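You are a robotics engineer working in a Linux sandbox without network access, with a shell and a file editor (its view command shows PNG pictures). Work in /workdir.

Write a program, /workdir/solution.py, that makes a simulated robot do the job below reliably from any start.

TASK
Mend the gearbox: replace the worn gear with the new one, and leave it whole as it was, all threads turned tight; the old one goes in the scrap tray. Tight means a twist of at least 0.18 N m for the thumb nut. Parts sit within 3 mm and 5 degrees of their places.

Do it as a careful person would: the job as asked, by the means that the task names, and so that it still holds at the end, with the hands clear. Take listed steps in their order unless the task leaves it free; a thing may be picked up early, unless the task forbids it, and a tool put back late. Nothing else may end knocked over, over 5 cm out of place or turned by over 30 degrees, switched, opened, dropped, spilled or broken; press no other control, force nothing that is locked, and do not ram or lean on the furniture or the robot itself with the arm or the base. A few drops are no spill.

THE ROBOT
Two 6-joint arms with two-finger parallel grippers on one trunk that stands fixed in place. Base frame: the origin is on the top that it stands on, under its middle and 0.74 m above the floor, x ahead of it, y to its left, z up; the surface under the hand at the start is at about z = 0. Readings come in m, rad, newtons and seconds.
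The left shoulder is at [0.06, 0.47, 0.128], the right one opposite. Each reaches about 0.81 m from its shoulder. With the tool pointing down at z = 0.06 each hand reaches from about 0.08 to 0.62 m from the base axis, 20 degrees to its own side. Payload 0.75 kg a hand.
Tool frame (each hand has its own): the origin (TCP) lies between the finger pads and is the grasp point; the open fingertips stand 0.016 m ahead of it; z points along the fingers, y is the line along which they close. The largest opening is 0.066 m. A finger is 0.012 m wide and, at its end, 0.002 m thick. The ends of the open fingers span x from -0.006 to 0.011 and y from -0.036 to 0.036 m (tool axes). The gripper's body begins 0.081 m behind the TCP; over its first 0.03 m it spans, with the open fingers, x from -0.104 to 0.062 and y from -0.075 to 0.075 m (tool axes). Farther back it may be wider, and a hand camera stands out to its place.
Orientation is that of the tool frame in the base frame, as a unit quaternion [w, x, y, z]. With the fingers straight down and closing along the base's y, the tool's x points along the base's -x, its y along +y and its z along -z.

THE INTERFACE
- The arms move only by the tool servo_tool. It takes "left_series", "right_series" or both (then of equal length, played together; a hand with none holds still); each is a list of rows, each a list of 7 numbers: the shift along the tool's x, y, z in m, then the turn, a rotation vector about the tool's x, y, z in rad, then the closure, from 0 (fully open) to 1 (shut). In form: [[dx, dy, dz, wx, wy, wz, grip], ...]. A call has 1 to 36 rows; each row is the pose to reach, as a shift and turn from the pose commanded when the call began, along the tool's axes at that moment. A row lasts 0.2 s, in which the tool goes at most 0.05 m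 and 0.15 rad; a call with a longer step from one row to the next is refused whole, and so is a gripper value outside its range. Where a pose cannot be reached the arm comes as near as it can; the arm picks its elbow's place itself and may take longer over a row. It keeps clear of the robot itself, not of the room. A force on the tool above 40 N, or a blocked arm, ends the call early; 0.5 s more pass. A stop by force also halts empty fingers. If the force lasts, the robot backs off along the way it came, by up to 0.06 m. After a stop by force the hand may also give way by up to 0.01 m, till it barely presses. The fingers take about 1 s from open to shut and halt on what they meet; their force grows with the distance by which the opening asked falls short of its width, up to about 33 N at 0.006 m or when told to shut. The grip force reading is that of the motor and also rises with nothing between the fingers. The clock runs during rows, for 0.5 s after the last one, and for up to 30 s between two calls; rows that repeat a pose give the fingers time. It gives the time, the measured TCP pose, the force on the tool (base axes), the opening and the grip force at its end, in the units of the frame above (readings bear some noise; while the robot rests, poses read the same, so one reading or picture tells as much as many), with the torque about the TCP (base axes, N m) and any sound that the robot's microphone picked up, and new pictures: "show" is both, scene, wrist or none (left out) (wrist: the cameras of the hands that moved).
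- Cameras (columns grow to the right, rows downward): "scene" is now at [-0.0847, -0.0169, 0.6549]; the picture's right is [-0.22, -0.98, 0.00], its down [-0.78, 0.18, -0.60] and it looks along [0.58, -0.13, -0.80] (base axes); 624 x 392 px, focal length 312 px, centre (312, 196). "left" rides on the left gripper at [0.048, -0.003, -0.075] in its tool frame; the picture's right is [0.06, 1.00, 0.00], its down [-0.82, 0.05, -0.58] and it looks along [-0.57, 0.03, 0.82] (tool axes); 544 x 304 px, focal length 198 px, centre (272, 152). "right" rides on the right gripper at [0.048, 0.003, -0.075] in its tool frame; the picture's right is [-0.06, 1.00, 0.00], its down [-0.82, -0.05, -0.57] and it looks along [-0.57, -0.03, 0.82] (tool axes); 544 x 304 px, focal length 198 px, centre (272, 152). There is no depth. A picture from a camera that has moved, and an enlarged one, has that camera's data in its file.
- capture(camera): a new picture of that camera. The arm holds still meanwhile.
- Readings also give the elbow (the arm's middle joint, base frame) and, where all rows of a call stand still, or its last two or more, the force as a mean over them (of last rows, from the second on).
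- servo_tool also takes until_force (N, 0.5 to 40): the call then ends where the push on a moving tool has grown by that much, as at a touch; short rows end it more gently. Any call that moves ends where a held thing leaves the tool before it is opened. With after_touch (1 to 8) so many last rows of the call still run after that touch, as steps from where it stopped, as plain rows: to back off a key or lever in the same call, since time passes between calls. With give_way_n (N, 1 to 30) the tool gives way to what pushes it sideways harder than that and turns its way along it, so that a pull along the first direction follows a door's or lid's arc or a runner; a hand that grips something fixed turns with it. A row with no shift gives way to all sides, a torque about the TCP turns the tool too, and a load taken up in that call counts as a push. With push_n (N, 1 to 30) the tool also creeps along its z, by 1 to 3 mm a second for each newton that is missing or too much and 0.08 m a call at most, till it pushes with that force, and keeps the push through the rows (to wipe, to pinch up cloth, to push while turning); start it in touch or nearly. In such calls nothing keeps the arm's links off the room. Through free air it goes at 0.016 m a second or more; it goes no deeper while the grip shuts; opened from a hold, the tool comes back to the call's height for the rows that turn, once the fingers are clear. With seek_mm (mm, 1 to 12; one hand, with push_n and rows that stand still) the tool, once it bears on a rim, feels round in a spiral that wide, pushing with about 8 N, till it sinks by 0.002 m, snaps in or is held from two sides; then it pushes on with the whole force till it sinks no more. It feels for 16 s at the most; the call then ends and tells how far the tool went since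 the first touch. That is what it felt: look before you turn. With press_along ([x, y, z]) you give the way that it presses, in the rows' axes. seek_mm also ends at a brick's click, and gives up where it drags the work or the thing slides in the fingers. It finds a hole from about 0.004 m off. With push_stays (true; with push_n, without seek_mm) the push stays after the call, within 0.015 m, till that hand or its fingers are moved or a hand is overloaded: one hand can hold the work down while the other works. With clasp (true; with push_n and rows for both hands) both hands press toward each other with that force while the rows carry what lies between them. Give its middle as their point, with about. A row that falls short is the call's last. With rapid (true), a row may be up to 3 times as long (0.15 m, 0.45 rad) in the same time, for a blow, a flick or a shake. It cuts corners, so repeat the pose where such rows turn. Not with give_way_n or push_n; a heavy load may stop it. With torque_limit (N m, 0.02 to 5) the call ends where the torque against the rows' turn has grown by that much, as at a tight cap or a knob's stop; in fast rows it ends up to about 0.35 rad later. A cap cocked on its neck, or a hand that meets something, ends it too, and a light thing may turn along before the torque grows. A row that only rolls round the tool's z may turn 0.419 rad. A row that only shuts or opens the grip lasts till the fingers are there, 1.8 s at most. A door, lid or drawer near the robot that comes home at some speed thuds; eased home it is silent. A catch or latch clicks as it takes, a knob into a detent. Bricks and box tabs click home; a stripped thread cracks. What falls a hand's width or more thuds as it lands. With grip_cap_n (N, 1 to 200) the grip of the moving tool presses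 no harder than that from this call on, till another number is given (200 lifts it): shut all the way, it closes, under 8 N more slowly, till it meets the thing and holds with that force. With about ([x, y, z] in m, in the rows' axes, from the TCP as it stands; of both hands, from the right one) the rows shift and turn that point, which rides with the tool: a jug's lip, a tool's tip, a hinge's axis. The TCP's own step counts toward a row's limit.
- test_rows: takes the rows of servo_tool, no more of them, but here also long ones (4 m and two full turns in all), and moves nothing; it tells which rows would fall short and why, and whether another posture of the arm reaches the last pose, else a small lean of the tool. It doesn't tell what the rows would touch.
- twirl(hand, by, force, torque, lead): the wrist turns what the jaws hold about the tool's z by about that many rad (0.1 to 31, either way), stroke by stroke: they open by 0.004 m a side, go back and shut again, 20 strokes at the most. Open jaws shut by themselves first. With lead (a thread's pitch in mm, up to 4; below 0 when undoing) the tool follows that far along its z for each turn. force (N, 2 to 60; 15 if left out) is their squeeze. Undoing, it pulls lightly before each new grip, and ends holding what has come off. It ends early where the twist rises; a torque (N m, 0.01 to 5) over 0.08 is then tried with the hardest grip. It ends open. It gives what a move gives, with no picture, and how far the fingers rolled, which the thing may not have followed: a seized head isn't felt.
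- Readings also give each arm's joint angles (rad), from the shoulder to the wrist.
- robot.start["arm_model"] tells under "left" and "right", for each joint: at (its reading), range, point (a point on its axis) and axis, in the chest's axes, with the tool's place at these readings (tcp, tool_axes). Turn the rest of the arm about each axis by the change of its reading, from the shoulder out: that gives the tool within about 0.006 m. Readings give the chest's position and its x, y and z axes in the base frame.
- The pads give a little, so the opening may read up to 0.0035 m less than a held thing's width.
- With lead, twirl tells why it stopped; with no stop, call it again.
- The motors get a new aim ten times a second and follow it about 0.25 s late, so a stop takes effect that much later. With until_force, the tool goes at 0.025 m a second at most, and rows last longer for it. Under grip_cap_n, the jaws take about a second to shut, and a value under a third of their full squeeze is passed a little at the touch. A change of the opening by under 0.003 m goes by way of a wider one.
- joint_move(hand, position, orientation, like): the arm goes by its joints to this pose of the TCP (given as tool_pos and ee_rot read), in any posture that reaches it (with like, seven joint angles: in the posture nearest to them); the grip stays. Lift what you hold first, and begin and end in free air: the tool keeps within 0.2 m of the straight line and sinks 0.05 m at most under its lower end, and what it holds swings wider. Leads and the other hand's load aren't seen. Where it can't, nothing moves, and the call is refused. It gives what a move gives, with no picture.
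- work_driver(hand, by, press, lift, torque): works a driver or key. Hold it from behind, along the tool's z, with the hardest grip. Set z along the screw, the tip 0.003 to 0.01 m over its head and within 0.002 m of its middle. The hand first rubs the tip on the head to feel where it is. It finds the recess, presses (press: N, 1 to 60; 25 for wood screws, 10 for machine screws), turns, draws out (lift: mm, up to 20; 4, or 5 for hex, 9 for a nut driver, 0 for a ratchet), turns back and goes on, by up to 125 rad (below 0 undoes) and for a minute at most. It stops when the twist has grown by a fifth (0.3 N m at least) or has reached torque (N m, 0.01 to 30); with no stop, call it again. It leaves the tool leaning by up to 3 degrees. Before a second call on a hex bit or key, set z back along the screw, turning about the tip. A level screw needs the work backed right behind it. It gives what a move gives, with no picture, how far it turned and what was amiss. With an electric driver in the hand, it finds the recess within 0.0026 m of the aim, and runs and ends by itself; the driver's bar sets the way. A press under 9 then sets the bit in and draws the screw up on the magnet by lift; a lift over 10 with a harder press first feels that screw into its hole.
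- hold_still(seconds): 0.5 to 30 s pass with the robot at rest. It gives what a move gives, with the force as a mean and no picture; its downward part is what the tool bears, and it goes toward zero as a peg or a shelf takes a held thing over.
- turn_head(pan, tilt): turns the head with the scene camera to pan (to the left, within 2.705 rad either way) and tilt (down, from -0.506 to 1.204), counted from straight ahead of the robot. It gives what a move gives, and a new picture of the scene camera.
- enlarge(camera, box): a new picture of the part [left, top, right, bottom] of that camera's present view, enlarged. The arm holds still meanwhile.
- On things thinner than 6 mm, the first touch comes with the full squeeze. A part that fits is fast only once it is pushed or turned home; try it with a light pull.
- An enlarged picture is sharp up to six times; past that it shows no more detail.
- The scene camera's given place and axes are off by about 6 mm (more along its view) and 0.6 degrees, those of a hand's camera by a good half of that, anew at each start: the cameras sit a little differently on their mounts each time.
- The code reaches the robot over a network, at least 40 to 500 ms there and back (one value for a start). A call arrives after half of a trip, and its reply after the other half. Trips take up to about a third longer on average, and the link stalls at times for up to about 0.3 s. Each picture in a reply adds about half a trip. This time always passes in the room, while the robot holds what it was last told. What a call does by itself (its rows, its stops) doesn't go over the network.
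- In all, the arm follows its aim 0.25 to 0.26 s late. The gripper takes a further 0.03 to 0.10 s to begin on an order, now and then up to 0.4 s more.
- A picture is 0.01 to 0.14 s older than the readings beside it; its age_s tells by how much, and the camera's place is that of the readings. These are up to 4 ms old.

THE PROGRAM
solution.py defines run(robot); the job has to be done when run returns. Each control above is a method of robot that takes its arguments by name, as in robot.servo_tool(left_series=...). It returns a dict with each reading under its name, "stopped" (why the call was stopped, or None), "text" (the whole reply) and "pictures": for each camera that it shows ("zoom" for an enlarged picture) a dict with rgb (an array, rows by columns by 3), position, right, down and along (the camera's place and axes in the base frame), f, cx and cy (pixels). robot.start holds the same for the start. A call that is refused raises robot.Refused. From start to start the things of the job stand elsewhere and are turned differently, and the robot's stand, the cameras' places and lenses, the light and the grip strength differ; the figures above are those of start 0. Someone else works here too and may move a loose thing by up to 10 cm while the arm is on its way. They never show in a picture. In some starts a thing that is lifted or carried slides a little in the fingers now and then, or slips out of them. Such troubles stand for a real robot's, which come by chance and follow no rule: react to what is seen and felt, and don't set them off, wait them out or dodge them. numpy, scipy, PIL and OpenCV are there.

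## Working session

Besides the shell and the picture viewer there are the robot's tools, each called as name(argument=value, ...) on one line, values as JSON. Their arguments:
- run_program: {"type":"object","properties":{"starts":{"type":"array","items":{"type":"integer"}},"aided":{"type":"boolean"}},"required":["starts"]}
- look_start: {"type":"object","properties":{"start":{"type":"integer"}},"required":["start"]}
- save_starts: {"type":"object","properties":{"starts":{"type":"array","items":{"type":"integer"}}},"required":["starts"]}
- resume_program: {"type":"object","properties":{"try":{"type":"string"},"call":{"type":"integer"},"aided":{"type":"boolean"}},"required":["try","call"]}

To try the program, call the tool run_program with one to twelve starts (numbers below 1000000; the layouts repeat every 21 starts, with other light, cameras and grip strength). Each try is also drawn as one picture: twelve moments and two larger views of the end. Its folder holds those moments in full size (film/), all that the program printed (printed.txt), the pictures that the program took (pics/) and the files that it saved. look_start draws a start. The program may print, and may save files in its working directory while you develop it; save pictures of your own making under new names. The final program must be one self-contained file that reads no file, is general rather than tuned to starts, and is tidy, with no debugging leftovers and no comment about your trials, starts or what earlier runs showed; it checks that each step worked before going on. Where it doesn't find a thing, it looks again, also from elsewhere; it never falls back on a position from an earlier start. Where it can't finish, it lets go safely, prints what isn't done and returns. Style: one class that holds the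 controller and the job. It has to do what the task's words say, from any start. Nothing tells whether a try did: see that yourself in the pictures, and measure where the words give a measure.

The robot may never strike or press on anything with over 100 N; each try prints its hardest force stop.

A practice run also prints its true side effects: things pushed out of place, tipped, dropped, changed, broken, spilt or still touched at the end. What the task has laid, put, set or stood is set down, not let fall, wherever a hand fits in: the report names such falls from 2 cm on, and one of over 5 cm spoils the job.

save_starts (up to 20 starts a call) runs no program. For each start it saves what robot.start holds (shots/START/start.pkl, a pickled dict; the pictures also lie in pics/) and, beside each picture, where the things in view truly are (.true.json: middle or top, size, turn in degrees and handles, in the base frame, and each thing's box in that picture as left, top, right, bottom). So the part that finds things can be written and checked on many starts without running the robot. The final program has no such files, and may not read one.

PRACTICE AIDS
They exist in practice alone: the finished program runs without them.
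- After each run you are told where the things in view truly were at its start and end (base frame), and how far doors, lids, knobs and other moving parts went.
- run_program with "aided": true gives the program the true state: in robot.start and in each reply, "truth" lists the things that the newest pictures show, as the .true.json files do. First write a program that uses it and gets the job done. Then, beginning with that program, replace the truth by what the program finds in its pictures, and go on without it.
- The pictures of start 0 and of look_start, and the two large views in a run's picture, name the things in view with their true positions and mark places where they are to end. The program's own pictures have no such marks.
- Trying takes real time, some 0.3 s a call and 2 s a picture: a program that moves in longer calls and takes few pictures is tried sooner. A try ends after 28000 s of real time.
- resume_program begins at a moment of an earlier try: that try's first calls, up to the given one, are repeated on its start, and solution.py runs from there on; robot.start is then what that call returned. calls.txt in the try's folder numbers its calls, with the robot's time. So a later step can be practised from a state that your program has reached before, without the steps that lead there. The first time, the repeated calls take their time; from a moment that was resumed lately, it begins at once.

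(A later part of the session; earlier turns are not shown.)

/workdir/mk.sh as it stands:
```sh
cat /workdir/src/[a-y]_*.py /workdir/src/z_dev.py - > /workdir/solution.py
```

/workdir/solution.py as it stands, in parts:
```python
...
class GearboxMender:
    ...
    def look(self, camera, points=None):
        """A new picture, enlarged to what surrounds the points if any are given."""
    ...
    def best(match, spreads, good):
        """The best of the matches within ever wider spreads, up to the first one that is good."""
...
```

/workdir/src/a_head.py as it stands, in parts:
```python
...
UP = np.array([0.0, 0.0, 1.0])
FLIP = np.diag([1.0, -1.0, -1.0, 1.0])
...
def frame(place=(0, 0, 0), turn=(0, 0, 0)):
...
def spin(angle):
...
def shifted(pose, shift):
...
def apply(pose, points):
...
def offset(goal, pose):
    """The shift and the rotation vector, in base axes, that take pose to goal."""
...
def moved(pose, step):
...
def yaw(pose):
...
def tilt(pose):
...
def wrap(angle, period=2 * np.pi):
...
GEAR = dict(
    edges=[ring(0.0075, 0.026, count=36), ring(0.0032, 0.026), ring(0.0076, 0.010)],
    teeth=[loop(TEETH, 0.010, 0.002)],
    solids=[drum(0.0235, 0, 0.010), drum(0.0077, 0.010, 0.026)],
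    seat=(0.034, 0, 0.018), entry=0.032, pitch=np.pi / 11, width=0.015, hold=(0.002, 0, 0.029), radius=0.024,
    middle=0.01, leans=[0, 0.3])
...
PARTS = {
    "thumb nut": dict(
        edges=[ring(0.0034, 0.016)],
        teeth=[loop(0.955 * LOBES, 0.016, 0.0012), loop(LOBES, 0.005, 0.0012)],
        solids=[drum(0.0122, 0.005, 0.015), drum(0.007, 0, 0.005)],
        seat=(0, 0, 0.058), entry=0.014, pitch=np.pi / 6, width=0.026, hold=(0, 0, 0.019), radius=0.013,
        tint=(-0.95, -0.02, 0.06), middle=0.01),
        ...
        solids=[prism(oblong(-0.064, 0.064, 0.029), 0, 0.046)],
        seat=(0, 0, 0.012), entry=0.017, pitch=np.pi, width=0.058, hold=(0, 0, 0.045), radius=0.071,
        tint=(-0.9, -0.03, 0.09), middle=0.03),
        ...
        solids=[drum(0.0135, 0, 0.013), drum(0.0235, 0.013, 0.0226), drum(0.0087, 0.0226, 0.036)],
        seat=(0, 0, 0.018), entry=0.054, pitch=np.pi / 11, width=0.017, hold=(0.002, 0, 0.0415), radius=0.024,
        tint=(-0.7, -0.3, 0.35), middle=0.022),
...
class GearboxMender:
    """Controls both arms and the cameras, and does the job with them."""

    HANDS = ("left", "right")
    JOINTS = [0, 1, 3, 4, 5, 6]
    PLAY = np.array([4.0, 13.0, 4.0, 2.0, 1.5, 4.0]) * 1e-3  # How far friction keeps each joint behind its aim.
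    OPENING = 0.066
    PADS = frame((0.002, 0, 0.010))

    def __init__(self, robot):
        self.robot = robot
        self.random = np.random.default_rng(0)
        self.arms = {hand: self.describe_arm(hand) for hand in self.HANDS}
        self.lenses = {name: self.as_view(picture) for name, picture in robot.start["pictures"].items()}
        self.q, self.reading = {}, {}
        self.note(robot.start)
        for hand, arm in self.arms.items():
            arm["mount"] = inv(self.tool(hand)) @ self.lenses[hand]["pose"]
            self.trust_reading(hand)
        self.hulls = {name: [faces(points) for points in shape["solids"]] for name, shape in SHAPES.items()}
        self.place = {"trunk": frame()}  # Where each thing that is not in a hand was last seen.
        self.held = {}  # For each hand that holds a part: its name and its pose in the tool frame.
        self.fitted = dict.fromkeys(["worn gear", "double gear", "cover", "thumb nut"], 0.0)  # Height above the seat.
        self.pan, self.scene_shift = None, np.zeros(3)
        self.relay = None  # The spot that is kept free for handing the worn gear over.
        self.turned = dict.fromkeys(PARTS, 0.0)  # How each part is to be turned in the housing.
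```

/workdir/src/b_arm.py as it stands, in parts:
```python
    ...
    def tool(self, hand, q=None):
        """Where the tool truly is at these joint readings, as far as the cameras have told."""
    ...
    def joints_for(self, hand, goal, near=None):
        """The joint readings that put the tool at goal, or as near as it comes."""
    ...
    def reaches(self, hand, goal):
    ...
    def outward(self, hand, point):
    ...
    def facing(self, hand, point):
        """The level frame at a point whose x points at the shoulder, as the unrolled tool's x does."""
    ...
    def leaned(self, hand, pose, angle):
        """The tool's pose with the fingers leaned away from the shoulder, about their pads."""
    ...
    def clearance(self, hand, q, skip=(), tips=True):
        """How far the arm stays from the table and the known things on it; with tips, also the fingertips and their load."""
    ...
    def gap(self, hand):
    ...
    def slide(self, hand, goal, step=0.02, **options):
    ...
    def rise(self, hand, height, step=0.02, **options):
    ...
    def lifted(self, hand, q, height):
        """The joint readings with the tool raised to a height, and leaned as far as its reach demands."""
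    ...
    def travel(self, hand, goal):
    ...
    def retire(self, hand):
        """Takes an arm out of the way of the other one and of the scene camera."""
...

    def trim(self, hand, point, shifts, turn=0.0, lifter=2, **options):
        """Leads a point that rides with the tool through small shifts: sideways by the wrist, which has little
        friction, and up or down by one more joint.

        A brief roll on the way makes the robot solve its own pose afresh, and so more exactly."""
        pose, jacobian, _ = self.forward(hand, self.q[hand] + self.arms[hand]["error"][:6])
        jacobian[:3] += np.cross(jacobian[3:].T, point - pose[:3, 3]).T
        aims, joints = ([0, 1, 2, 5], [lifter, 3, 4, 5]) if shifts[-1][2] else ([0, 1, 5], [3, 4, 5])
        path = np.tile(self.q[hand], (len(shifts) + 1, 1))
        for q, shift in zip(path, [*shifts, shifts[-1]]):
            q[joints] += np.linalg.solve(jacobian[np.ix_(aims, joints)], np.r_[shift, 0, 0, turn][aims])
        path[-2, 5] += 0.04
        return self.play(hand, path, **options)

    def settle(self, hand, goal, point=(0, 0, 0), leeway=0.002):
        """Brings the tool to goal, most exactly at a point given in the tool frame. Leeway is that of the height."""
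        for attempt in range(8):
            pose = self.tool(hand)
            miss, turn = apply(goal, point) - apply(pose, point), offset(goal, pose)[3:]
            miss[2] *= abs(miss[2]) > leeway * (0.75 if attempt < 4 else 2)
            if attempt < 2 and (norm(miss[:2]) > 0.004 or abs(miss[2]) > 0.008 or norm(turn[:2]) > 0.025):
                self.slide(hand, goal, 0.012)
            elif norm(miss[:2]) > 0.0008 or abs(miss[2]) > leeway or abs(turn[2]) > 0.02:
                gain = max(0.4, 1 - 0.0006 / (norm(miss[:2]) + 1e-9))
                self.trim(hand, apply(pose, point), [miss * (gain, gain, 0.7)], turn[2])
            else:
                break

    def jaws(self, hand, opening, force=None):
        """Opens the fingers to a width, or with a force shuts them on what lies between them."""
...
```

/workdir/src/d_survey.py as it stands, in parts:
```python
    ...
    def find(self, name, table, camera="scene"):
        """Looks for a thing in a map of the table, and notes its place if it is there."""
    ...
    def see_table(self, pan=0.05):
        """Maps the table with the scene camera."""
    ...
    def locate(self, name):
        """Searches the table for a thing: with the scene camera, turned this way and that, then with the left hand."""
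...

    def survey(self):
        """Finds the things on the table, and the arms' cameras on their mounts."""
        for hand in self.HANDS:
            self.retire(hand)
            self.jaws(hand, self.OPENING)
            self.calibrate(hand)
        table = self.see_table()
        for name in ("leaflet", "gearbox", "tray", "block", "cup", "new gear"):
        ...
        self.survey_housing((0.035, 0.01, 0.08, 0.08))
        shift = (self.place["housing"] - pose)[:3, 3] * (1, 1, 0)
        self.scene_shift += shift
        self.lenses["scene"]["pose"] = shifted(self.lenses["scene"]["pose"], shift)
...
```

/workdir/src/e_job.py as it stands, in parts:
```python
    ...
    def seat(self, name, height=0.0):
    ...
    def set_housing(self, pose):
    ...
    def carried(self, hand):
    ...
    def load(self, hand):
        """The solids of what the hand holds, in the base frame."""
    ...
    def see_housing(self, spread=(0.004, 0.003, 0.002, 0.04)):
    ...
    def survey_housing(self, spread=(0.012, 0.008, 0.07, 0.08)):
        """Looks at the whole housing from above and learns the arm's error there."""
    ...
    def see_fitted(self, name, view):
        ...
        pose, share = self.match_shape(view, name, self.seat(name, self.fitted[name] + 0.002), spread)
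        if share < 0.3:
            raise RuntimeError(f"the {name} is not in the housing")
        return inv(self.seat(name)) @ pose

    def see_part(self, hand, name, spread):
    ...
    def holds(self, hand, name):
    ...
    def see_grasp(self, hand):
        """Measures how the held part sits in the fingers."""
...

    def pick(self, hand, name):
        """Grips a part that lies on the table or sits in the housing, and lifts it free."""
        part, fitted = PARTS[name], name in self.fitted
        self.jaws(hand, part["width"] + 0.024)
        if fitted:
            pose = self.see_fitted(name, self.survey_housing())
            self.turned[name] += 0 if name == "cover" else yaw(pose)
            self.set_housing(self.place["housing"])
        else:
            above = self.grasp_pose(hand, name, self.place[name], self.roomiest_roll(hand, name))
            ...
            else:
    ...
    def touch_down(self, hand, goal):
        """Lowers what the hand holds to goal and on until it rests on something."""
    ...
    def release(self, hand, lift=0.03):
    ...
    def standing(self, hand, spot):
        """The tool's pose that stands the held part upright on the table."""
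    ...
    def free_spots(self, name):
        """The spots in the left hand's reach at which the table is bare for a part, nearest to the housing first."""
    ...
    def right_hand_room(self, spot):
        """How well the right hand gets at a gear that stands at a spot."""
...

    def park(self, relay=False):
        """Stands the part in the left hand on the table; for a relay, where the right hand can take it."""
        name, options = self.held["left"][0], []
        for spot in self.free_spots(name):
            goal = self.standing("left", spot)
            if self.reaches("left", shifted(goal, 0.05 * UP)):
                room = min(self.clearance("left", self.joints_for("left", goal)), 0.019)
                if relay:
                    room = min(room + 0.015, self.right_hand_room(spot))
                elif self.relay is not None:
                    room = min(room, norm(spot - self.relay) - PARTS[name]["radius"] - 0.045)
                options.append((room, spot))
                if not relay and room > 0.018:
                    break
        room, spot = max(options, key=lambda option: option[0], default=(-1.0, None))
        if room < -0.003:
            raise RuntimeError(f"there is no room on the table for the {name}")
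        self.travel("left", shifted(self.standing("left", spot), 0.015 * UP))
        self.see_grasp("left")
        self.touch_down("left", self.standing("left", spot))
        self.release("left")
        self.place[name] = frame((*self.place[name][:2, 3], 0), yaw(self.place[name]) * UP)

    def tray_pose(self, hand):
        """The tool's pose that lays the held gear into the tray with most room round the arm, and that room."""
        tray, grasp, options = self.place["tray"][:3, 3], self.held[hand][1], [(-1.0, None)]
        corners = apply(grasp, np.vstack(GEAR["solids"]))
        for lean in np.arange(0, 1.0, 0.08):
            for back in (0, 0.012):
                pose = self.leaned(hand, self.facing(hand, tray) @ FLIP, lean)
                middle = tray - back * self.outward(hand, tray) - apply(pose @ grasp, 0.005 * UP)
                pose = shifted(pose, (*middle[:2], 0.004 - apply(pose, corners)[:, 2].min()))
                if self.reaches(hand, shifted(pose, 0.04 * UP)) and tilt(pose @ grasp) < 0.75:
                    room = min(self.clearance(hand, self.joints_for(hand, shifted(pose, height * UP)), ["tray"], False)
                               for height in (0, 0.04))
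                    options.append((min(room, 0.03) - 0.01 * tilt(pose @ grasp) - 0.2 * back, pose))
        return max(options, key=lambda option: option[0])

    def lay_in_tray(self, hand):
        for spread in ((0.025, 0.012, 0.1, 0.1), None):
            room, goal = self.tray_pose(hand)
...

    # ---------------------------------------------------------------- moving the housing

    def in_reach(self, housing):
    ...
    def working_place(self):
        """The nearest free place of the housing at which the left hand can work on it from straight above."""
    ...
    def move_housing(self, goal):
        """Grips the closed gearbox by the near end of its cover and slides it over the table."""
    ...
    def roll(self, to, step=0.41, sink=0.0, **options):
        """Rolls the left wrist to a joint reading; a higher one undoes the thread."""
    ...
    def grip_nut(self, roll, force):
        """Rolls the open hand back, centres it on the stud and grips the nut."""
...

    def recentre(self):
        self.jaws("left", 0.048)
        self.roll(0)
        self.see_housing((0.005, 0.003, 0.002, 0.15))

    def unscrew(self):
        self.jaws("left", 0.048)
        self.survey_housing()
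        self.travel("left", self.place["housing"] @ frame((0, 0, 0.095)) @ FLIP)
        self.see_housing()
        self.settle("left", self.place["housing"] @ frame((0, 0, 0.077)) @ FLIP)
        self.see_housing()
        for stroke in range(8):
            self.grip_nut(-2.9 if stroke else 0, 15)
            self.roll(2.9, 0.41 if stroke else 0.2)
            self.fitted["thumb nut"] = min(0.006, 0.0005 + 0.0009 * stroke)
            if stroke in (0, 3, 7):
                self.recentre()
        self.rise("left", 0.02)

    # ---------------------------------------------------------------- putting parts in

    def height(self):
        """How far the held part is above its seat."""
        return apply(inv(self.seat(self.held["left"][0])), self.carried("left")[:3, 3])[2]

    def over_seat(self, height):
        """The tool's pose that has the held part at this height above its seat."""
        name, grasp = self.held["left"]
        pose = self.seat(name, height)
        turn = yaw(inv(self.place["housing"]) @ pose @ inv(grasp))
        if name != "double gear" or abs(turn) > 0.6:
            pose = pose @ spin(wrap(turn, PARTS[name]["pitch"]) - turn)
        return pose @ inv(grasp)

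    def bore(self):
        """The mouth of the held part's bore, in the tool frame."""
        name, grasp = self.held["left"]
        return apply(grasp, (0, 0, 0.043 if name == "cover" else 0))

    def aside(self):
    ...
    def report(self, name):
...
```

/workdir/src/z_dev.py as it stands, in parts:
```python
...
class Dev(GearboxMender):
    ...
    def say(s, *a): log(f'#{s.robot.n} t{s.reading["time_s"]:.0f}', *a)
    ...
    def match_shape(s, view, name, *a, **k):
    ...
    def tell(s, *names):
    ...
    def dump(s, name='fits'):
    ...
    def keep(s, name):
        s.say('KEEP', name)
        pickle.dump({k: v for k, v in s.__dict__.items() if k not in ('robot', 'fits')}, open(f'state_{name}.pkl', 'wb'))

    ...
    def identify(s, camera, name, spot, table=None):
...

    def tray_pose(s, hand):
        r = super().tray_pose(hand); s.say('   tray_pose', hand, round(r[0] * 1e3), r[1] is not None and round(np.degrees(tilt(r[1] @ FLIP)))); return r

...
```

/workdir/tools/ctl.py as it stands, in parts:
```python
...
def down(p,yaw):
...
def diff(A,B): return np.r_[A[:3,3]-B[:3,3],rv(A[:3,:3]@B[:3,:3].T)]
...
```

```bash
cd /workdir; python3 - <<'E'
p='src/a_head.py'; s=open(p).read()
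s=s.replace('entry=0.032,','entry=0.0315,').replace('entry=0.014,','entry=0.0133,').replace('entry=0.017,','entry=0.015,').replace('entry=0.054,','entry=0.0533,')
s=s.replace('''        self.relay = None  # The spot that is kept free for handing the worn gear over.
''','''        self.slipped = {}  # Where each lost part left the fingers.
        self.idle_twist = []  # Torque readings while the nut turned freely.
''')
s=s.replace('''    PADS = frame((0.002, 0, 0.010))
''','''    PADS = frame((0.002, 0, 0.010))
    TWIST = 0.28  # N m beyond the wrist's friction: well over what counts as tight, well under what strips the thread.
''')
open(p,'w').write(s)

p='src/b_arm.py'; s=open(p).read()
s=s.replace('''    def trim(self, hand, point, shifts, turn=0.0, lifter=2, **options):
        """Leads a point that rides with the tool through small shifts: sideways by the wrist, which has little
        friction, and up or down by one more joint.
''','''    def trim(self, hand, point, shift, turn=0.0, lifter=2, **options):
        """Shifts a point that rides with the tool a little: sideways by the wrist, which has little friction,
        and up or down by one more joint.
''')
a=s.index('        aims, joints = ([0, 1, 2, 5], [lifter'); b=s.index('        path[-2, 5] += 0.04')
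s=s[:a]+'''        aims, joints = ([0, 1, 2, 5], [lifter, 3, 4, 5]) if shift[2] else ([0, 1, 5], [3, 4, 5])
        step, rows = np.zeros(6), int(abs(shift[2]) / 0.004) + 1
        step[joints] = np.linalg.solve(jacobian[np.ix_(aims, joints)], np.r_[shift, 0, 0, turn][aims])
        path = self.q[hand] + np.outer(np.minimum(np.arange(1, rows + 2) / rows, 1), step)
'''+s[b:]
s=s.replace('[miss * (gain, gain, 0.7)]','miss * (gain, gain, 0.7)')
open(p,'w').write(s)

p='src/e_job.py'; s=open(p).read()
s=s.replace('''        if share < 0.3:
            raise RuntimeError(f"the {name} is not in the housing")
        return inv(self.seat(name)) @ pose
''','''        if share < 0.35:
            self.slipped[name] = self.place.pop(name)
            del self.fitted[name]
            raise RuntimeError(f"the {name} is not in the housing")
        return inv(self.seat(name)) @ pose
''')
s=s.replace('''        part, fitted = PARTS[name], name in self.fitted
        self.jaws(hand, part["width"] + 0.024)
''','''        if hand in self.held:
            return
        if name not in self.place:
            self.seek(name)
        part, fitted = PARTS[name], name in self.fitted
        self.jaws(hand, part["width"] + 0.024)
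''')
s=s.replace('''    def pick(self, hand, name):''','''    def seek(self, name):
        """Finds a part that has slipped from the fingers or was moved: back on its shaft, or elsewhere."""
        last = self.slipped.get(name)
        if last is not None and norm((last - self.seat(name))[:2, 3]) < 0.02:
            spread = (0.002, 0.012, 0.03, min(0.1, PARTS[name]["pitch"] / 2) + 0.05)
            pose, share = self.match_shape(self.survey_housing(), name, self.seat(name, 0.008), spread)
            if share > 0.5:
                self.fitted[name] = max(0.0, (inv(self.seat(name)) @ pose)[2, 3])
                self.set_housing(self.place["housing"])
        if name not in self.place:
            self.locate(name)
        self.slipped.pop(name, None)

    def pick(self, hand, name):''')
a=s.index('    def park('); b=s.index('    # ---------------------------------------------------------------- moving the housing')
s=s[:a]+'''    def park(self, relay=False):
        """Stands the part in the left hand on the table; for a relay, where the right hand takes it best."""
        name, options = self.held["left"][0], []
        for spot in self.free_spots(name):
            goal = self.standing("left", spot)
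            if self.reaches("left", shifted(goal, 0.05 * UP)):
                room = min(self.clearance("left", self.joints_for("left", goal)), 0.019)
                if room > 0:
                    options.append((min(room + 0.015, self.right_hand_room(spot)) if relay else room, spot))
                if room > 0.018 and not relay:
                    break
        if not options:
            raise RuntimeError(f"there is no room on the table for the {name}")
        _, spot = max(options, key=lambda option: option[0])
        self.travel("left", shifted(self.standing("left", spot), 0.015 * UP))
        self.see_grasp("left")
        self.touch_down("left", self.standing("left", spot))
        self.release("left")
        self.place[name] = frame((*self.place[name][:2, 3], 0), yaw(self.place[name]) * UP)

    def tray_pose(self, hand, grasp=FLIP @ frame(np.multiply(GEAR["hold"], (1, 0, -1)))):
        """The tool's pose that lays a gear into the tray with most room round the arm, and that room."""
        tray, options = self.place["tray"][:3, 3], [(-1.0, None)]
        corners = apply(grasp, np.vstack(GEAR["solids"]))
        for lean in np.arange(0, 1.0, 0.08):
            for back in (0, 0.012):
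                pose = self.leaned(hand, self.facing(hand, tray) @ FLIP, lean)
                middle = tray - back * self.outward(hand, tray) - apply(pose @ grasp, 0.005 * UP)
                pose = shifted(pose, (*middle[:2], 0.004 - apply(pose, corners)[:, 2].min()))
                if self.reaches(hand, shifted(pose, 0.04 * UP)) and tilt(pose @ grasp) < 0.75:
                    room = min(self.clearance(hand, self.joints_for(hand, shifted(pose, height * UP)), ["tray"], False)
                               for height in (0, 0.04))
                    options.append((min(room, 0.03) - 0.01 * tilt(pose @ grasp) - 0.2 * back, pose))
        return max(options, key=lambda option: option[0])

    def lay_in_tray(self, hand):
        for seen in (False, True):
            room, goal = self.tray_pose(hand, self.held[hand][1])
            if room < -0.012:
                raise RuntimeError("the tray is out of reach")
            self.travel(hand, shifted(goal, 0.04 * UP))
            self.see_grasp(hand)
            if not seen:
                self.see_tray(hand)
        self.touch_down(hand, goal)
        self.release(hand, 0.04)

    def see_tray(self, hand):
        view, guess = self.look(hand), self.place.pop("tray")
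        pose, share = self.best(lambda spread: self.match_shape(view, "tray", guess, spread, self.load(hand)),
                                [np.multiply((0.025, 0.012, 0.1, 0.1), wide) for wide in (0.6, 1, 1.4)], 0.6)
        if share < 0.35:
            raise RuntimeError("the tray is not where it was seen")
        self.place["tray"] = frame((*pose[:2, 3], 0), yaw(pose) * UP)

'''+s[b:]
a=s.index('    def recentre(')
s=s[:a]+'''    def recentre(self):
        """Looks at the gearbox again from above the nut. Gives the nut's height above its seat."""
        self.jaws("left", 0.048)
        self.roll(0)
        return self.see_fitted("thumb nut", self.see_housing((0.005, 0.003, 0.002, 0.15)))[2, 3]

    def straddle_nut(self):
        self.jaws("left", 0.048)
        self.survey_housing()
        self.travel("left", self.place["housing"] @ frame((0, 0, 0.1)) @ FLIP)
        self.see_housing()
        self.settle("left", self.place["thumb nut"] @ frame(PARTS["thumb nut"]["hold"]) @ spin(-self.turned["thumb nut"]) @ FLIP)
        self.see_housing()

    def unscrew(self):
        """Turns the nut until it has left its thread and lies loose on the stud."""
        self.straddle_nut()
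        for stroke in range(8):
            self.grip_nut(-2.9 if stroke else 0, 15 if stroke else 25)
            self.roll(2.9, 0.41 if stroke else 0.2)
            self.fitted["thumb nut"] = min(0.006, self.fitted["thumb nut"] + 0.00085)
            if stroke in (0, 3, 7):
                height = self.recentre()
        self.rise("left", 0.02)
        if height < 0.0045:
            self.fitted["thumb nut"] = max(0.0, height)
            raise RuntimeError("the thumb nut has not come loose")

    def twist(self):
        return self.reading["left_torque"][2] - np.median(self.idle_twist or [0.05])

    def tighten(self):
        """Turns the nut on in small steps. Tells whether it became tight."""
        self.grip_nut(1.5, 28)
        twists = [0.0]
        while len(twists) < 30 and (len(twists) < 8 or np.mean(twists[-3:]) > 0.06):
            self.roll(self.q["left"][5] - 0.05)
            twists.append(self.twist())
            if min(twists[-2:]) > self.TWIST - 0.02 and np.mean(twists[-2:]) > self.TWIST:
                return True
        return False

    def screw_on(self):
        """Runs the nut down the stud and turns it tight."""
        self.straddle_nut()
        for stroke in range(14):
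            self.grip_nut(2.9, 10)
            if self.fitted["thumb nut"] > 0.005:
                self.trim("left", self.tool("left")[:3, 3], -0.004 * UP, lifter=1, touch=True)
            self.roll(-2.9, 0.3, 0.001, torque_limit=0.1)
            resisted = self.reading["stopped"] or self.twist() > 0.08
            if not resisted:
                self.idle_twist.append(self.reading["left_torque"][2])
                self.fitted["thumb nut"] = max(0.0, self.fitted["thumb nut"] - 0.0009)
            if resisted or stroke % 3 == 2:
                self.fitted["thumb nut"] = float(np.clip(self.recentre(), 0, 0.006))
            if resisted and self.fitted["thumb nut"] < 0.003 and self.tighten():
                self.recentre()
                self.rise("left", 0.03)
                return
        raise RuntimeError("the thumb nut does not become tight")

    # ---------------------------------------------------------------- putting parts in

    def height(self):
        """How far the held part is above its seat."""
        return apply(inv(self.seat(self.held["left"][0])), self.carried("left")[:3, 3])[2]

    def over_seat(self, height):
        """The tool's pose that has the held part at this height above its seat."""
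        name, grasp = self.held["left"]
        pose = self.seat(name, height)
        turn = yaw(inv(self.place["housing"]) @ pose @ inv(grasp))
        if name != "double gear" or abs(turn) > 0.6:
            pose = pose @ spin(wrap(turn, PARTS[name]["pitch"]) - turn)
        return pose @ inv(grasp)

    def bore(self):
        """The mouth of the held part's bore, in the tool frame."""
        name, grasp = self.held["left"]
        return apply(grasp, (0, 0, 0.043 if name == "cover" else 0))

    def align(self, height, aside=(0, 0, 0)):
        """Centres the held part over its shaft, or over a point a little aside of it."""
        for _ in range(3):
            self.settle("left", shifted(self.over_seat(height), aside), self.bore(), 0.0028)
            self.see_grasp("left")
            if self.held["left"][0] != "cover":
                self.see_housing()
            miss = apply(self.over_seat(height), self.bore()) + aside - apply(self.tool("left"), self.bore())
            if norm(miss[:2]) < 0.001:
                return

    def lower(self, height):
        """Lowers the held part along its shaft towards a height, and gives the height that it reaches.

        A short way is left to the shoulder, whose turn moves the tool almost straight down."""
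        name, way = self.held["left"][0], (height - self.height()) * UP
        if norm(way) < 0.02:
            self.trim("left", apply(self.tool("left"), self.bore()), way, lifter=1, touch=True)
        else:
            self.slide("left", shifted(self.tool("left"), way), 0.006, touch=True)
        if not self.holds("left", name):
            raise RuntimeError(f"the {name} has left the fingers")
        return self.height()

    def enter(self, name):
        """Gets the held part's bore onto its shaft. Where it lands on the tip, it is lifted and tried again."""
        entry = PARTS[name]["entry"]
        for way in ((0, 0), (0, 0), (1, 0), (-1, 0), (0, 1), (0, -1), (2, 0), (-2, 0)):
            self.align(entry + 0.006, 0.0013 * self.place["housing"][:3, :2] @ way)
            if any(self.lower(entry - 0.008) < entry - 0.0035 for _ in range(2)):
                return
            self.rise("left", entry + 0.008 - self.height(), 0.008)
        raise RuntimeError(f"the {name} does not go onto its shaft")

    def mesh(self, name):
        """Presses the held gear down. Where its teeth land on those of its neighbours, it is lifted and turned."""
        for turn in np.diff((0, 1, -1, 0.5, -0.5, 2, -2, 1.5, -1.5, 0.25, -0.75)) * PARTS[name]["pitch"]:
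            if self.lower(-0.005) < 0.004:
                return
            self.rise("left", 0.007, 0.004)
            self.trim("left", apply(self.tool("left"), self.bore()), np.zeros(3), turn)
        raise RuntimeError(f"the {name} does not mesh")

    def glance_at_housing(self):
        """Looks past the cover, which hides the housing from above, whether the housing still stands where it did."""
        known = self.place["housing"]
        self.travel("left", shifted(self.over_seat(0.08), apply(spin(yaw(known)), (0.03, -0.09, 0))))
        self.see_housing((0.008, 0.005, 0.002, 0.06))
        if norm((self.place["housing"] - known)[:2, 3]) < 0.005:
            self.set_housing(known)

    def fit(self, name):
        """Slides the held part onto its shaft, down to its seat; the nut, as far as its thread."""
        if name == "cover":
            self.glance_at_housing()
        self.travel("left", self.over_seat(0.085 - PARTS[name]["seat"][2]))
        self.see_grasp("left")
        if name == "cover":
            self.align(0.04)
        else:
            self.see_housing((0.008, 0.005, 0.002, 0.06))
        self.enter(name)
        if name == "thumb nut":
            self.lower(0.002)
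        elif name == "cover":
            self.lower(-0.005)
        else:
            self.mesh(name)
        height = self.height()
        self.release("left")
        self.fitted[name] = 0.006 if name == "thumb nut" else height * (height > 0.004)
        self.set_housing(self.place["housing"])

    # ---------------------------------------------------------------- the job

    def bring_into_reach(self):
        if not self.in_reach(self.place["housing"]):
            self.move_housing(self.working_place())
        if not self.in_reach(self.place["housing"]):
            raise RuntimeError("the gearbox is out of reach")

    def take_out(self, name):
        if name not in self.place and "left" not in self.held:
            self.seek(name)
        if name in self.fitted or "left" in self.held:
            self.pick("left", name)
            self.park(relay=name == "worn gear")

    def put_in(self, name):
        highest = 0.008 if name == "thumb nut" else 0.003
        if name not in self.place and "left" not in self.held:
            self.seek(name)
        if self.fitted.get(name, 1.0) > highest:
            self.pick("left", name)
            self.fit(name)
        pose = self.see_fitted(name, self.see_housing() if name == "double gear" else self.survey_housing())
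        if pose[2, 3] > highest or name == "cover" and abs(yaw(pose)) > 0.06:
            self.fitted[name] = max(pose[2, 3], highest + 0.0001)
            raise RuntimeError(f"the {name} does not sit in its place")

    def scrap(self):
        """Lays the worn gear into the tray, with the hand that has more room there."""
        name = "worn gear"
        if not self.held:
            for hand in self.HANDS:
                self.retire(hand)
            self.look_again("cup", "tray", name)
        for thing in ("tray", name):
            if thing not in self.place and not (self.held and thing == name):
                self.locate(thing)
        hand = max(self.HANDS, key=lambda hand: self.tray_pose(hand)[0] + 0.004 * (hand == "left"))
        if hand == "right" and hand not in self.held:
            if self.held or self.right_hand_room(self.place[name][:3, 3]) < 0.003:
                self.pick("left", name)
                self.park(relay=True)
            self.retire("left")
        hand = next(iter(self.held), hand)
        self.pick(hand, name)
        self.lay_in_tray(hand)
        spot = apply(self.place.pop(name), 0.005 * UP) * (1, 1, 0) + 0.003 * UP
        pose, share = self.identify(hand, name, spot)
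        if share < 0.35 or np.any(np.abs(apply(inv(self.place["tray"]), pose[:3, 3])) > (0.045, 0.035, 0.02)):
            raise RuntimeError("the worn gear was not seen in the tray")
        self.retire(hand)

    def recover(self):
        """Takes stock of what the hands hold, and lifts them clear."""
        for hand in self.HANDS:
            if hand in self.held and not self.holds(hand, self.held[hand][0]):
                self.slipped[self.held[hand][0]] = self.carried(hand)
                del self.held[hand]
            if hand not in self.held and self.arms[hand]["closure"] == 1:
                self.jaws(hand, max(self.gap(hand), 0.02) + 0.016)
            lowest = (self.carried(hand) if hand in self.held else self.tool(hand) @ frame(0.016 * UP))[2, 3]
            if lowest < 0.08:
                raised = self.lifted(hand, self.q[hand], self.tool(hand)[2, 3] + 0.084 - lowest)
                self.slide(hand, self.tool(hand, raised), 0.01)

    def attempt(self, step, *arguments):
        """Runs a step, and after any trouble takes stock and runs it again."""
        for tries_left in range(4, -1, -1):
            try:
                return step(*arguments)
            except (RuntimeError, self.robot.Refused) as trouble:
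                if not tries_left:
                    raise
                print(f"Trying again, as {trouble}.")
                self.recover()

    def give_up(self):
        """Sets down what the hands hold and takes them away."""
        for hand in self.HANDS:
            try:
                self.recover()
                if hand in self.held and hand == "left":
                    self.park()
                elif hand in self.held:
                    self.touch_down(hand, self.standing(hand, self.tool(hand)[:3, 3] * (1, 1, 0)))
                    self.release(hand)
                self.retire(hand)
            except (RuntimeError, self.robot.Refused) as trouble:
                print(f"The {hand} hand stays where it is, as {trouble}.")

    def put_back(self):
        if norm((self.place["housing"] - self.first_place)[:2, 3]) > 0.02:
            self.move_housing(self.first_place)

    def run(self):
        steps = [("finding the things", self.survey), ("bringing the gearbox into reach", self.bring_into_reach),
                 ("undoing the thumb nut", self.unscrew)]
        steps += [(f"taking out the {name}", self.take_out, name)
                  for name in ("thumb nut", "cover", "double gear", "worn gear")]
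        steps += [(f"putting in the {name}", self.put_in, name)
                  for name in ("new gear", "double gear", "cover", "thumb nut")]
        steps += [("tightening the thumb nut", self.screw_on), ("putting the gearbox back", self.put_back),
                  ("scrapping the worn gear", self.scrap)]
        for done, (_, *step) in enumerate(steps):
            try:
                self.attempt(*step)
            except (RuntimeError, self.robot.Refused) as trouble:
                self.give_up()
                print(f"Stopped, as {trouble}. Not done: {', '.join(step[0] for step in steps[done:])}.")
                return
        print("The gearbox is mended and tight, and the worn gear lies in the scrap tray.")
'''
s=s.replace('''            self.turned[name] += 0 if name == "cover" else yaw(pose)
''','''            self.turned[name] += 0 if name == "cover" else yaw(pose)
            self.turned["new gear"] = self.turned["worn gear"]
''')
open(p,'w').write(s)

p='src/d_survey.py'; s=open(p).read()
s=s.replace('''    def survey(self):''','''    def look_again(self, *names):
        """Notes the new places of those of these things that the scene camera shows to have been moved."""
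        table = self.see_table()
        for name in self.place.keys() & names:
            known = self.place[name]
            if not self.find(name, table) or norm((self.place[name] - known)[:2, 3]) < 0.02:
                self.place[name] = known

    def survey(self):''')
s=s.replace('''        shift = (self.place["housing"] - pose)[:3, 3] * (1, 1, 0)
''','''        self.first_place = self.place["housing"]
        shift = (self.first_place - pose)[:3, 3] * (1, 1, 0)
''')
s=s.rstrip()+'\n\n'
open(p,'w').write(s)
p='src/a_head.py'; s=open(p).read()
s=s.replace('''        self.slipped = {}''','''        self.first_place = None  # Where the gearbox stood at first.
        self.slipped = {}''')
s=s.rstrip()+'\n\n'
open(p,'w').write(s)

p='src/z_dev.py'; s=open(p).read()
s=s.replace('''    def tray_pose(s, hand):
        r = super().tray_pose(hand)''','''    def tray_pose(s, hand, *a):
        r = super().tray_pose(hand, *a)''')
s+='''
    def lower(s, h):
        r = super().lower(h); s.report(s.held['left'][0]); return r

    def see_fitted(s, name, view):
        d = super().see_fitted(name, view); s.say('   seen', name, d[:3, 3] * 1e3, np.degrees(offset(d, np.eye(4))[3:])); return d

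    def attempt(s, step, *a):
        def logged(*a):
            s.say('STEP', step.__name__, *a)
            try: return step(*a)
            except Exception as e:
                s.say('TROUBLE', repr(e)); raise
            finally:
                s.tell('drive housing', 'thumb nut', 'gear cover', 'blue double gear', 'worn gear', 'gear', 'paper cup')
        r = super().attempt(logged, *a); s.keep(step.__name__ + ''.join(a).replace(' ', '')); return r
'''
s=s.replace("        s.say('KEEP', name)\n","")
open(p,'w').write(s)
E
cat > /tmp/full.py <<'E'


def run(robot):
    s = Dev(robot)
    try: s.run()
    finally: s.dump()
E
cp /tmp/full.py tools/full.txt; sh mk.sh < tools/full.txt; python3 -m pyflakes solution.py 2>/dev/null | head; python3 -c "exec(open('/workdir/solution.py').read())"; rm -f log.txt; ls runs/019_start22/pics | head -400 | grep -E 'scene.png' 
```

```text
000_scene.png
011_scene.png
128_scene.png
149_scene.png
176_scene.png
202_scene.png
224_scene.png
```

```bash
cd /workdir; ls; wc -l src/*.py; cat mk.sh; cat tools/full.txt; cat src/a_head.py
```

```text
mk.sh
pics
runs
shots
solution.py
src
start0
tools
  207 src/a_head.py
  266 src/b_arm.py
  183 src/c_eye.py
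  157 src/d_survey.py
  584 src/e_job.py
  115 src/z_dev.py
 1512 total
cat /workdir/src/[a-y]_*.py /workdir/src/z_dev.py - > /workdir/solution.py


def run(robot):
    s = Dev(robot)
    try: s.run()
    finally: s.dump()
"""Replaces the worn gear of a gearbox and closes the gearbox again."""
import cv2
import numpy as np
from numpy.linalg import inv, norm
from scipy.spatial import ConvexHull
from scipy.spatial.transform import Rotation

UP = np.array([0.0, 0.0, 1.0])
FLIP = np.diag([1.0, -1.0, -1.0, 1.0])
DARK, ANY, LINE = 1, 0, 2  # Kinds of edge: darker inside, any step, thin dark line.


def frame(place=(0, 0, 0), turn=(0, 0, 0)):
    pose = np.eye(4)
    pose[:3, :3], pose[:3, 3] = Rotation.from_rotvec(turn).as_matrix(), place
    return pose


def spin(angle):
    return frame(turn=angle * UP)


def shifted(pose, shift):
    return frame(shift) @ pose


def apply(pose, points):
    return np.asarray(points, float) @ pose[:3, :3].T + pose[:3, 3]


def offset(goal, pose):
    """The shift and the rotation vector, in base axes, that take pose to goal."""
    return np.concatenate([goal[:3, 3] - pose[:3, 3], cv2.Rodrigues(goal[:3, :3] @ pose[:3, :3].T)[0][:, 0]])


def moved(pose, step):
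    result = frame(pose[:3, 3] + step[:3], step[3:])
    result[:3, :3] = result[:3, :3] @ pose[:3, :3]
    return result


def yaw(pose):
    return np.arctan2(pose[1, 0], pose[0, 0])


def tilt(pose):
    return np.arccos(np.clip(pose[2, 2], -1, 1))


def wrap(angle, period=2 * np.pi):
    return (angle + period / 2) % period - period / 2


def chain(corners, step, kind):
    """Edge samples (point, tangent, kind) along a line of corners."""
    rows = []
    for a, b in zip(np.array(corners[:-1], float), np.array(corners[1:], float)):
        count = max(1, round(norm(b - a) / step))
        rows += [[*(a + (b - a) * (i + 0.5) / count), *((b - a) / norm(b - a)), kind] for i in range(count)]
    return np.array(rows)


def loop(corners, z, step, kind=ANY):
    return chain([(x, y, z) for x, y in [*corners, corners[0]]], step, kind)


def oblong(x0, x1, y):
    return [(x0, -y), (x1, -y), (x1, y), (x0, y)]


def star(count, profile, x=0.0):
    """An outline that repeats a profile of (radius, sideways offset) count times round (x, 0)."""
    return [(x + r * np.cos(a) - s * np.sin(a), r * np.sin(a) + s * np.cos(a))
            for a in np.arange(count) * 2 * np.pi / count for r, s in profile]


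def ring(radius, z, x=0.0, count=24, kind=ANY):
    return loop(star(count, [(radius / np.cos(np.pi / count), 0)], x), z, 1.0, kind)


def prism(corners, z0, z1):
    return np.array([(x, y, z) for x, y in corners for z in (z0, z1)])


def drum(radius, z0, z1, x=0.0):
    return prism(star(12, [(radius, 0)], x), z0, z1)


def faces(points):
    """The planes that bound a convex solid, with a level one that blunts any ridge at its top."""
    return np.unique(np.vstack([ConvexHull(points).equations, (*UP, -points[:, 2].max())]).round(6), axis=0)


def project(view, points):
    local = (np.asarray(points, float) - view["pose"][:3, 3]) @ view["pose"][:3, :3]
    return view["centre"] + view["f"] * local[..., :2] / np.maximum(local[..., 2:], 1e-3)


def sample(image, pixels):
    """Values of an image at rows of pixel positions; zero outside it."""
    return cv2.remap(image, (pixels - 0.5).astype(np.float32), None, cv2.INTER_LINEAR)


TEETH = star(22, [(0.01935, -0.00145), (0.0212, -0.0012), (0.0233, -0.0004),
                  (0.0233, 0.0004), (0.0212, 0.0012), (0.01935, 0.00145)])
LOBES = np.array(star(12, [(0.0134, 0), (0.01185, 0.00317)]))
LID = [(x, y, 0.046) for x, y in oblong(-0.0642, 0.0642, 0.029)]
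GEAR = dict(
    edges=[ring(0.0075, 0.026, count=36), ring(0.0032, 0.026), ring(0.0076, 0.010)],
    teeth=[loop(TEETH, 0.010, 0.002)],
    solids=[drum(0.0235, 0, 0.010), drum(0.0077, 0.010, 0.026)],
    seat=(0.034, 0, 0.018), entry=0.0315, pitch=np.pi / 11, width=0.015, hold=(0.002, 0, 0.029), radius=0.024,
    middle=0.01, leans=[0, 0.3])

# Each part in its own frame: the origin is the middle of its underside. The seat is its place in the
# housing, entry the height above that at which its bore meets the shaft, hold the point where the tool grips it.
PARTS = {
    "thumb nut": dict(
        edges=[ring(0.0034, 0.016)],
        teeth=[loop(0.955 * LOBES, 0.016, 0.0012), loop(LOBES, 0.005, 0.0012)],
        solids=[drum(0.0122, 0.005, 0.015), drum(0.007, 0, 0.005)],
        seat=(0, 0, 0.058), entry=0.0133, pitch=np.pi / 6, width=0.026, hold=(0, 0, 0.019), radius=0.013,
        tint=(-0.95, -0.02, 0.06), middle=0.01),
    "cover": dict(
        edges=[chain((LID + LID)[i:i + 2], 0.002, ANY if i % 2 else DARK) for i in range(4)] + [ring(0.004, 0.046)],
        teeth=[],
        solids=[prism(oblong(-0.064, 0.064, 0.029), 0, 0.046)],
        seat=(0, 0, 0.012), entry=0.015, pitch=np.pi, width=0.058, hold=(0, 0, 0.045), radius=0.071,
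        tint=(-0.9, -0.03, 0.09), middle=0.03),
    "double gear": dict(
        edges=[ring(0.0084, 0.036, count=36), ring(0.0032, 0.0362), ring(0.0086, 0.0226)],
        teeth=[loop(TEETH, 0.0226, 0.002)],
        solids=[drum(0.0135, 0, 0.013), drum(0.0235, 0.013, 0.0226), drum(0.0087, 0.0226, 0.036)],
        seat=(0, 0, 0.018), entry=0.0533, pitch=np.pi / 11, width=0.017, hold=(0.002, 0, 0.0415), radius=0.024,
        tint=(-0.7, -0.3, 0.35), middle=0.022),
    "worn gear": dict(GEAR, tint=(-0.7, 0.15, -0.22)),
    "new gear": dict(GEAR, tint=(-0.15, 0, 0)),
}

# The housing's origin lies on the table under the stud; its x points away from the motor.
HOUSING = dict(
    edges=[loop(oblong(-0.0599, 0.0599, 0.0247), 0.0138, 0.002, LINE),
           loop(oblong(-0.155, 0.072, 0.036), 0.0105, 0.004, DARK),
           ring(0.0064, 0.046, -0.034), ring(0.0018, 0.050, -0.034, 16),
           ring(0.0018, 0.050, 0.034, 16), ring(0.002, 0.0718, 0, 16)],
    solids=[prism(oblong(-0.155, 0.072, 0.036), 0, 0.0102), drum(0.022, -0.152, -0.068, 0.035)[:, ::-1],
            drum(0.0135, 0.031, 0.041, -0.034), drum(0.0065, 0.016, 0.046, -0.034),
            drum(0.003, 0.016, 0.072), drum(0.003, 0.016, 0.050, 0.034)])
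GEARBOX = dict(
    edges=[HOUSING["edges"][1]] + [rows + np.r_[PARTS[name]["seat"], 0, 0, 0, 0]
                                   for name in ("cover", "thumb nut") for rows in (PARTS[name]["teeth"] or PARTS[name]["edges"][:4])],
    solids=HOUSING["solids"][:2] + [PARTS[name]["solids"][0] + PARTS[name]["seat"] for name in ("cover", "thumb nut")],
    tint=(-1.1, -0.03, 0.09), middle=0.04, pitch=2 * np.pi)
TRAY = dict(
    edges=[loop(oblong(-0.0545, 0.0545, 0.0445), 0.028, 0.003)],
    solids=[prism(oblong(-0.055, 0.055, 0.045), 0, 0.028)],
    tint=(-0.73, 0.85, 0), middle=0.014, pitch=np.pi)
CUP = dict(
    edges=[ring(0.0435, 0.112, count=48), ring(0.03, 0, count=36)],
    solids=[np.vstack([drum(0.031, 0, 0), drum(0.046, 0.112, 0.112)])],
    tint=(-0.95, 0.15, -0.2), middle=0.045, pitch=0.0)
BLOCK = dict(
    edges=[loop(oblong(-0.0295, 0.0295, 0.0295), 0.008, 0.002)],
    solids=[prism(oblong(-0.0295, 0.0295, 0.0295), 0, 0.008), drum(0.004, 0.008, 0.03)],
    tint=(-0.42, 0.18, -0.26), middle=0.010, pitch=np.pi / 2)
BOARD = [(-0.21, -0.0965, 0.0), (0.21, -0.0965, 0.0), (0.21, 0.06, 0.265), (-0.21, 0.06, 0.265)]
LEAFLET = dict(
    edges=[chain(BOARD + BOARD[:1], 0.006, ANY)],
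    solids=[np.vstack([BOARD, (-0.21, 0.0965, 0), (0.21, 0.0965, 0)])],
    tint=(-0.2, 0, 0), middle=0.11, pitch=2 * np.pi)
SHAPES = {**PARTS, "housing": HOUSING, "gearbox": GEARBOX, "tray": TRAY, "cup": CUP, "block": BLOCK, "leaflet": LEAFLET,
          "trunk": dict(solids=[drum(0.05, 0, 0.03), np.vstack([drum(0.025, 0.03, 0.03), drum(0.025, 0.5, 0.5, -0.12)])])}

# The table's plane in cells of 2 mm.
GRID = np.dstack(np.broadcast_arrays(np.arange(0.76, -0.06, -0.002)[:, None], np.arange(0.44, -0.56, -0.002), 0.0))


class GearboxMender:
    """Controls both arms and the cameras, and does the job with them."""

    HANDS = ("left", "right")
    JOINTS = [0, 1, 3, 4, 5, 6]
    PLAY = np.array([4.0, 13.0, 4.0, 2.0, 1.5, 4.0]) * 1e-3  # How far friction keeps each joint behind its aim.
    OPENING = 0.066
    PADS = frame((0.002, 0, 0.010))
    TWIST = 0.28  # N m beyond the wrist's friction: well over what counts as tight, well under what strips the thread.

    def __init__(self, robot):
        self.robot = robot
        self.random = np.random.default_rng(0)
        self.arms = {hand: self.describe_arm(hand) for hand in self.HANDS}
        self.lenses = {name: self.as_view(picture) for name, picture in robot.start["pictures"].items()}
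        self.q, self.reading = {}, {}
        self.note(robot.start)
        for hand, arm in self.arms.items():
            arm["mount"] = inv(self.tool(hand)) @ self.lenses[hand]["pose"]
            self.trust_reading(hand)
        self.hulls = {name: [faces(points) for points in shape["solids"]] for name, shape in SHAPES.items()}
        self.place = {"trunk": frame()}  # Where each thing that is not in a hand was last seen.
        self.held = {}  # For each hand that holds a part: its name and its pose in the tool frame.
        self.fitted = dict.fromkeys(["worn gear", "double gear", "cover", "thumb nut"], 0.0)  # Height above the seat.
        self.pan, self.scene_shift = None, np.zeros(3)
        self.first_place = None  # Where the gearbox stood at first.
        self.slipped = {}  # Where each lost part left the fingers.
        self.idle_twist = []  # Torque readings while the nut turned freely.
        self.turned = dict.fromkeys(PARTS, 0.0)  # How each part is to be turned in the housing.
```

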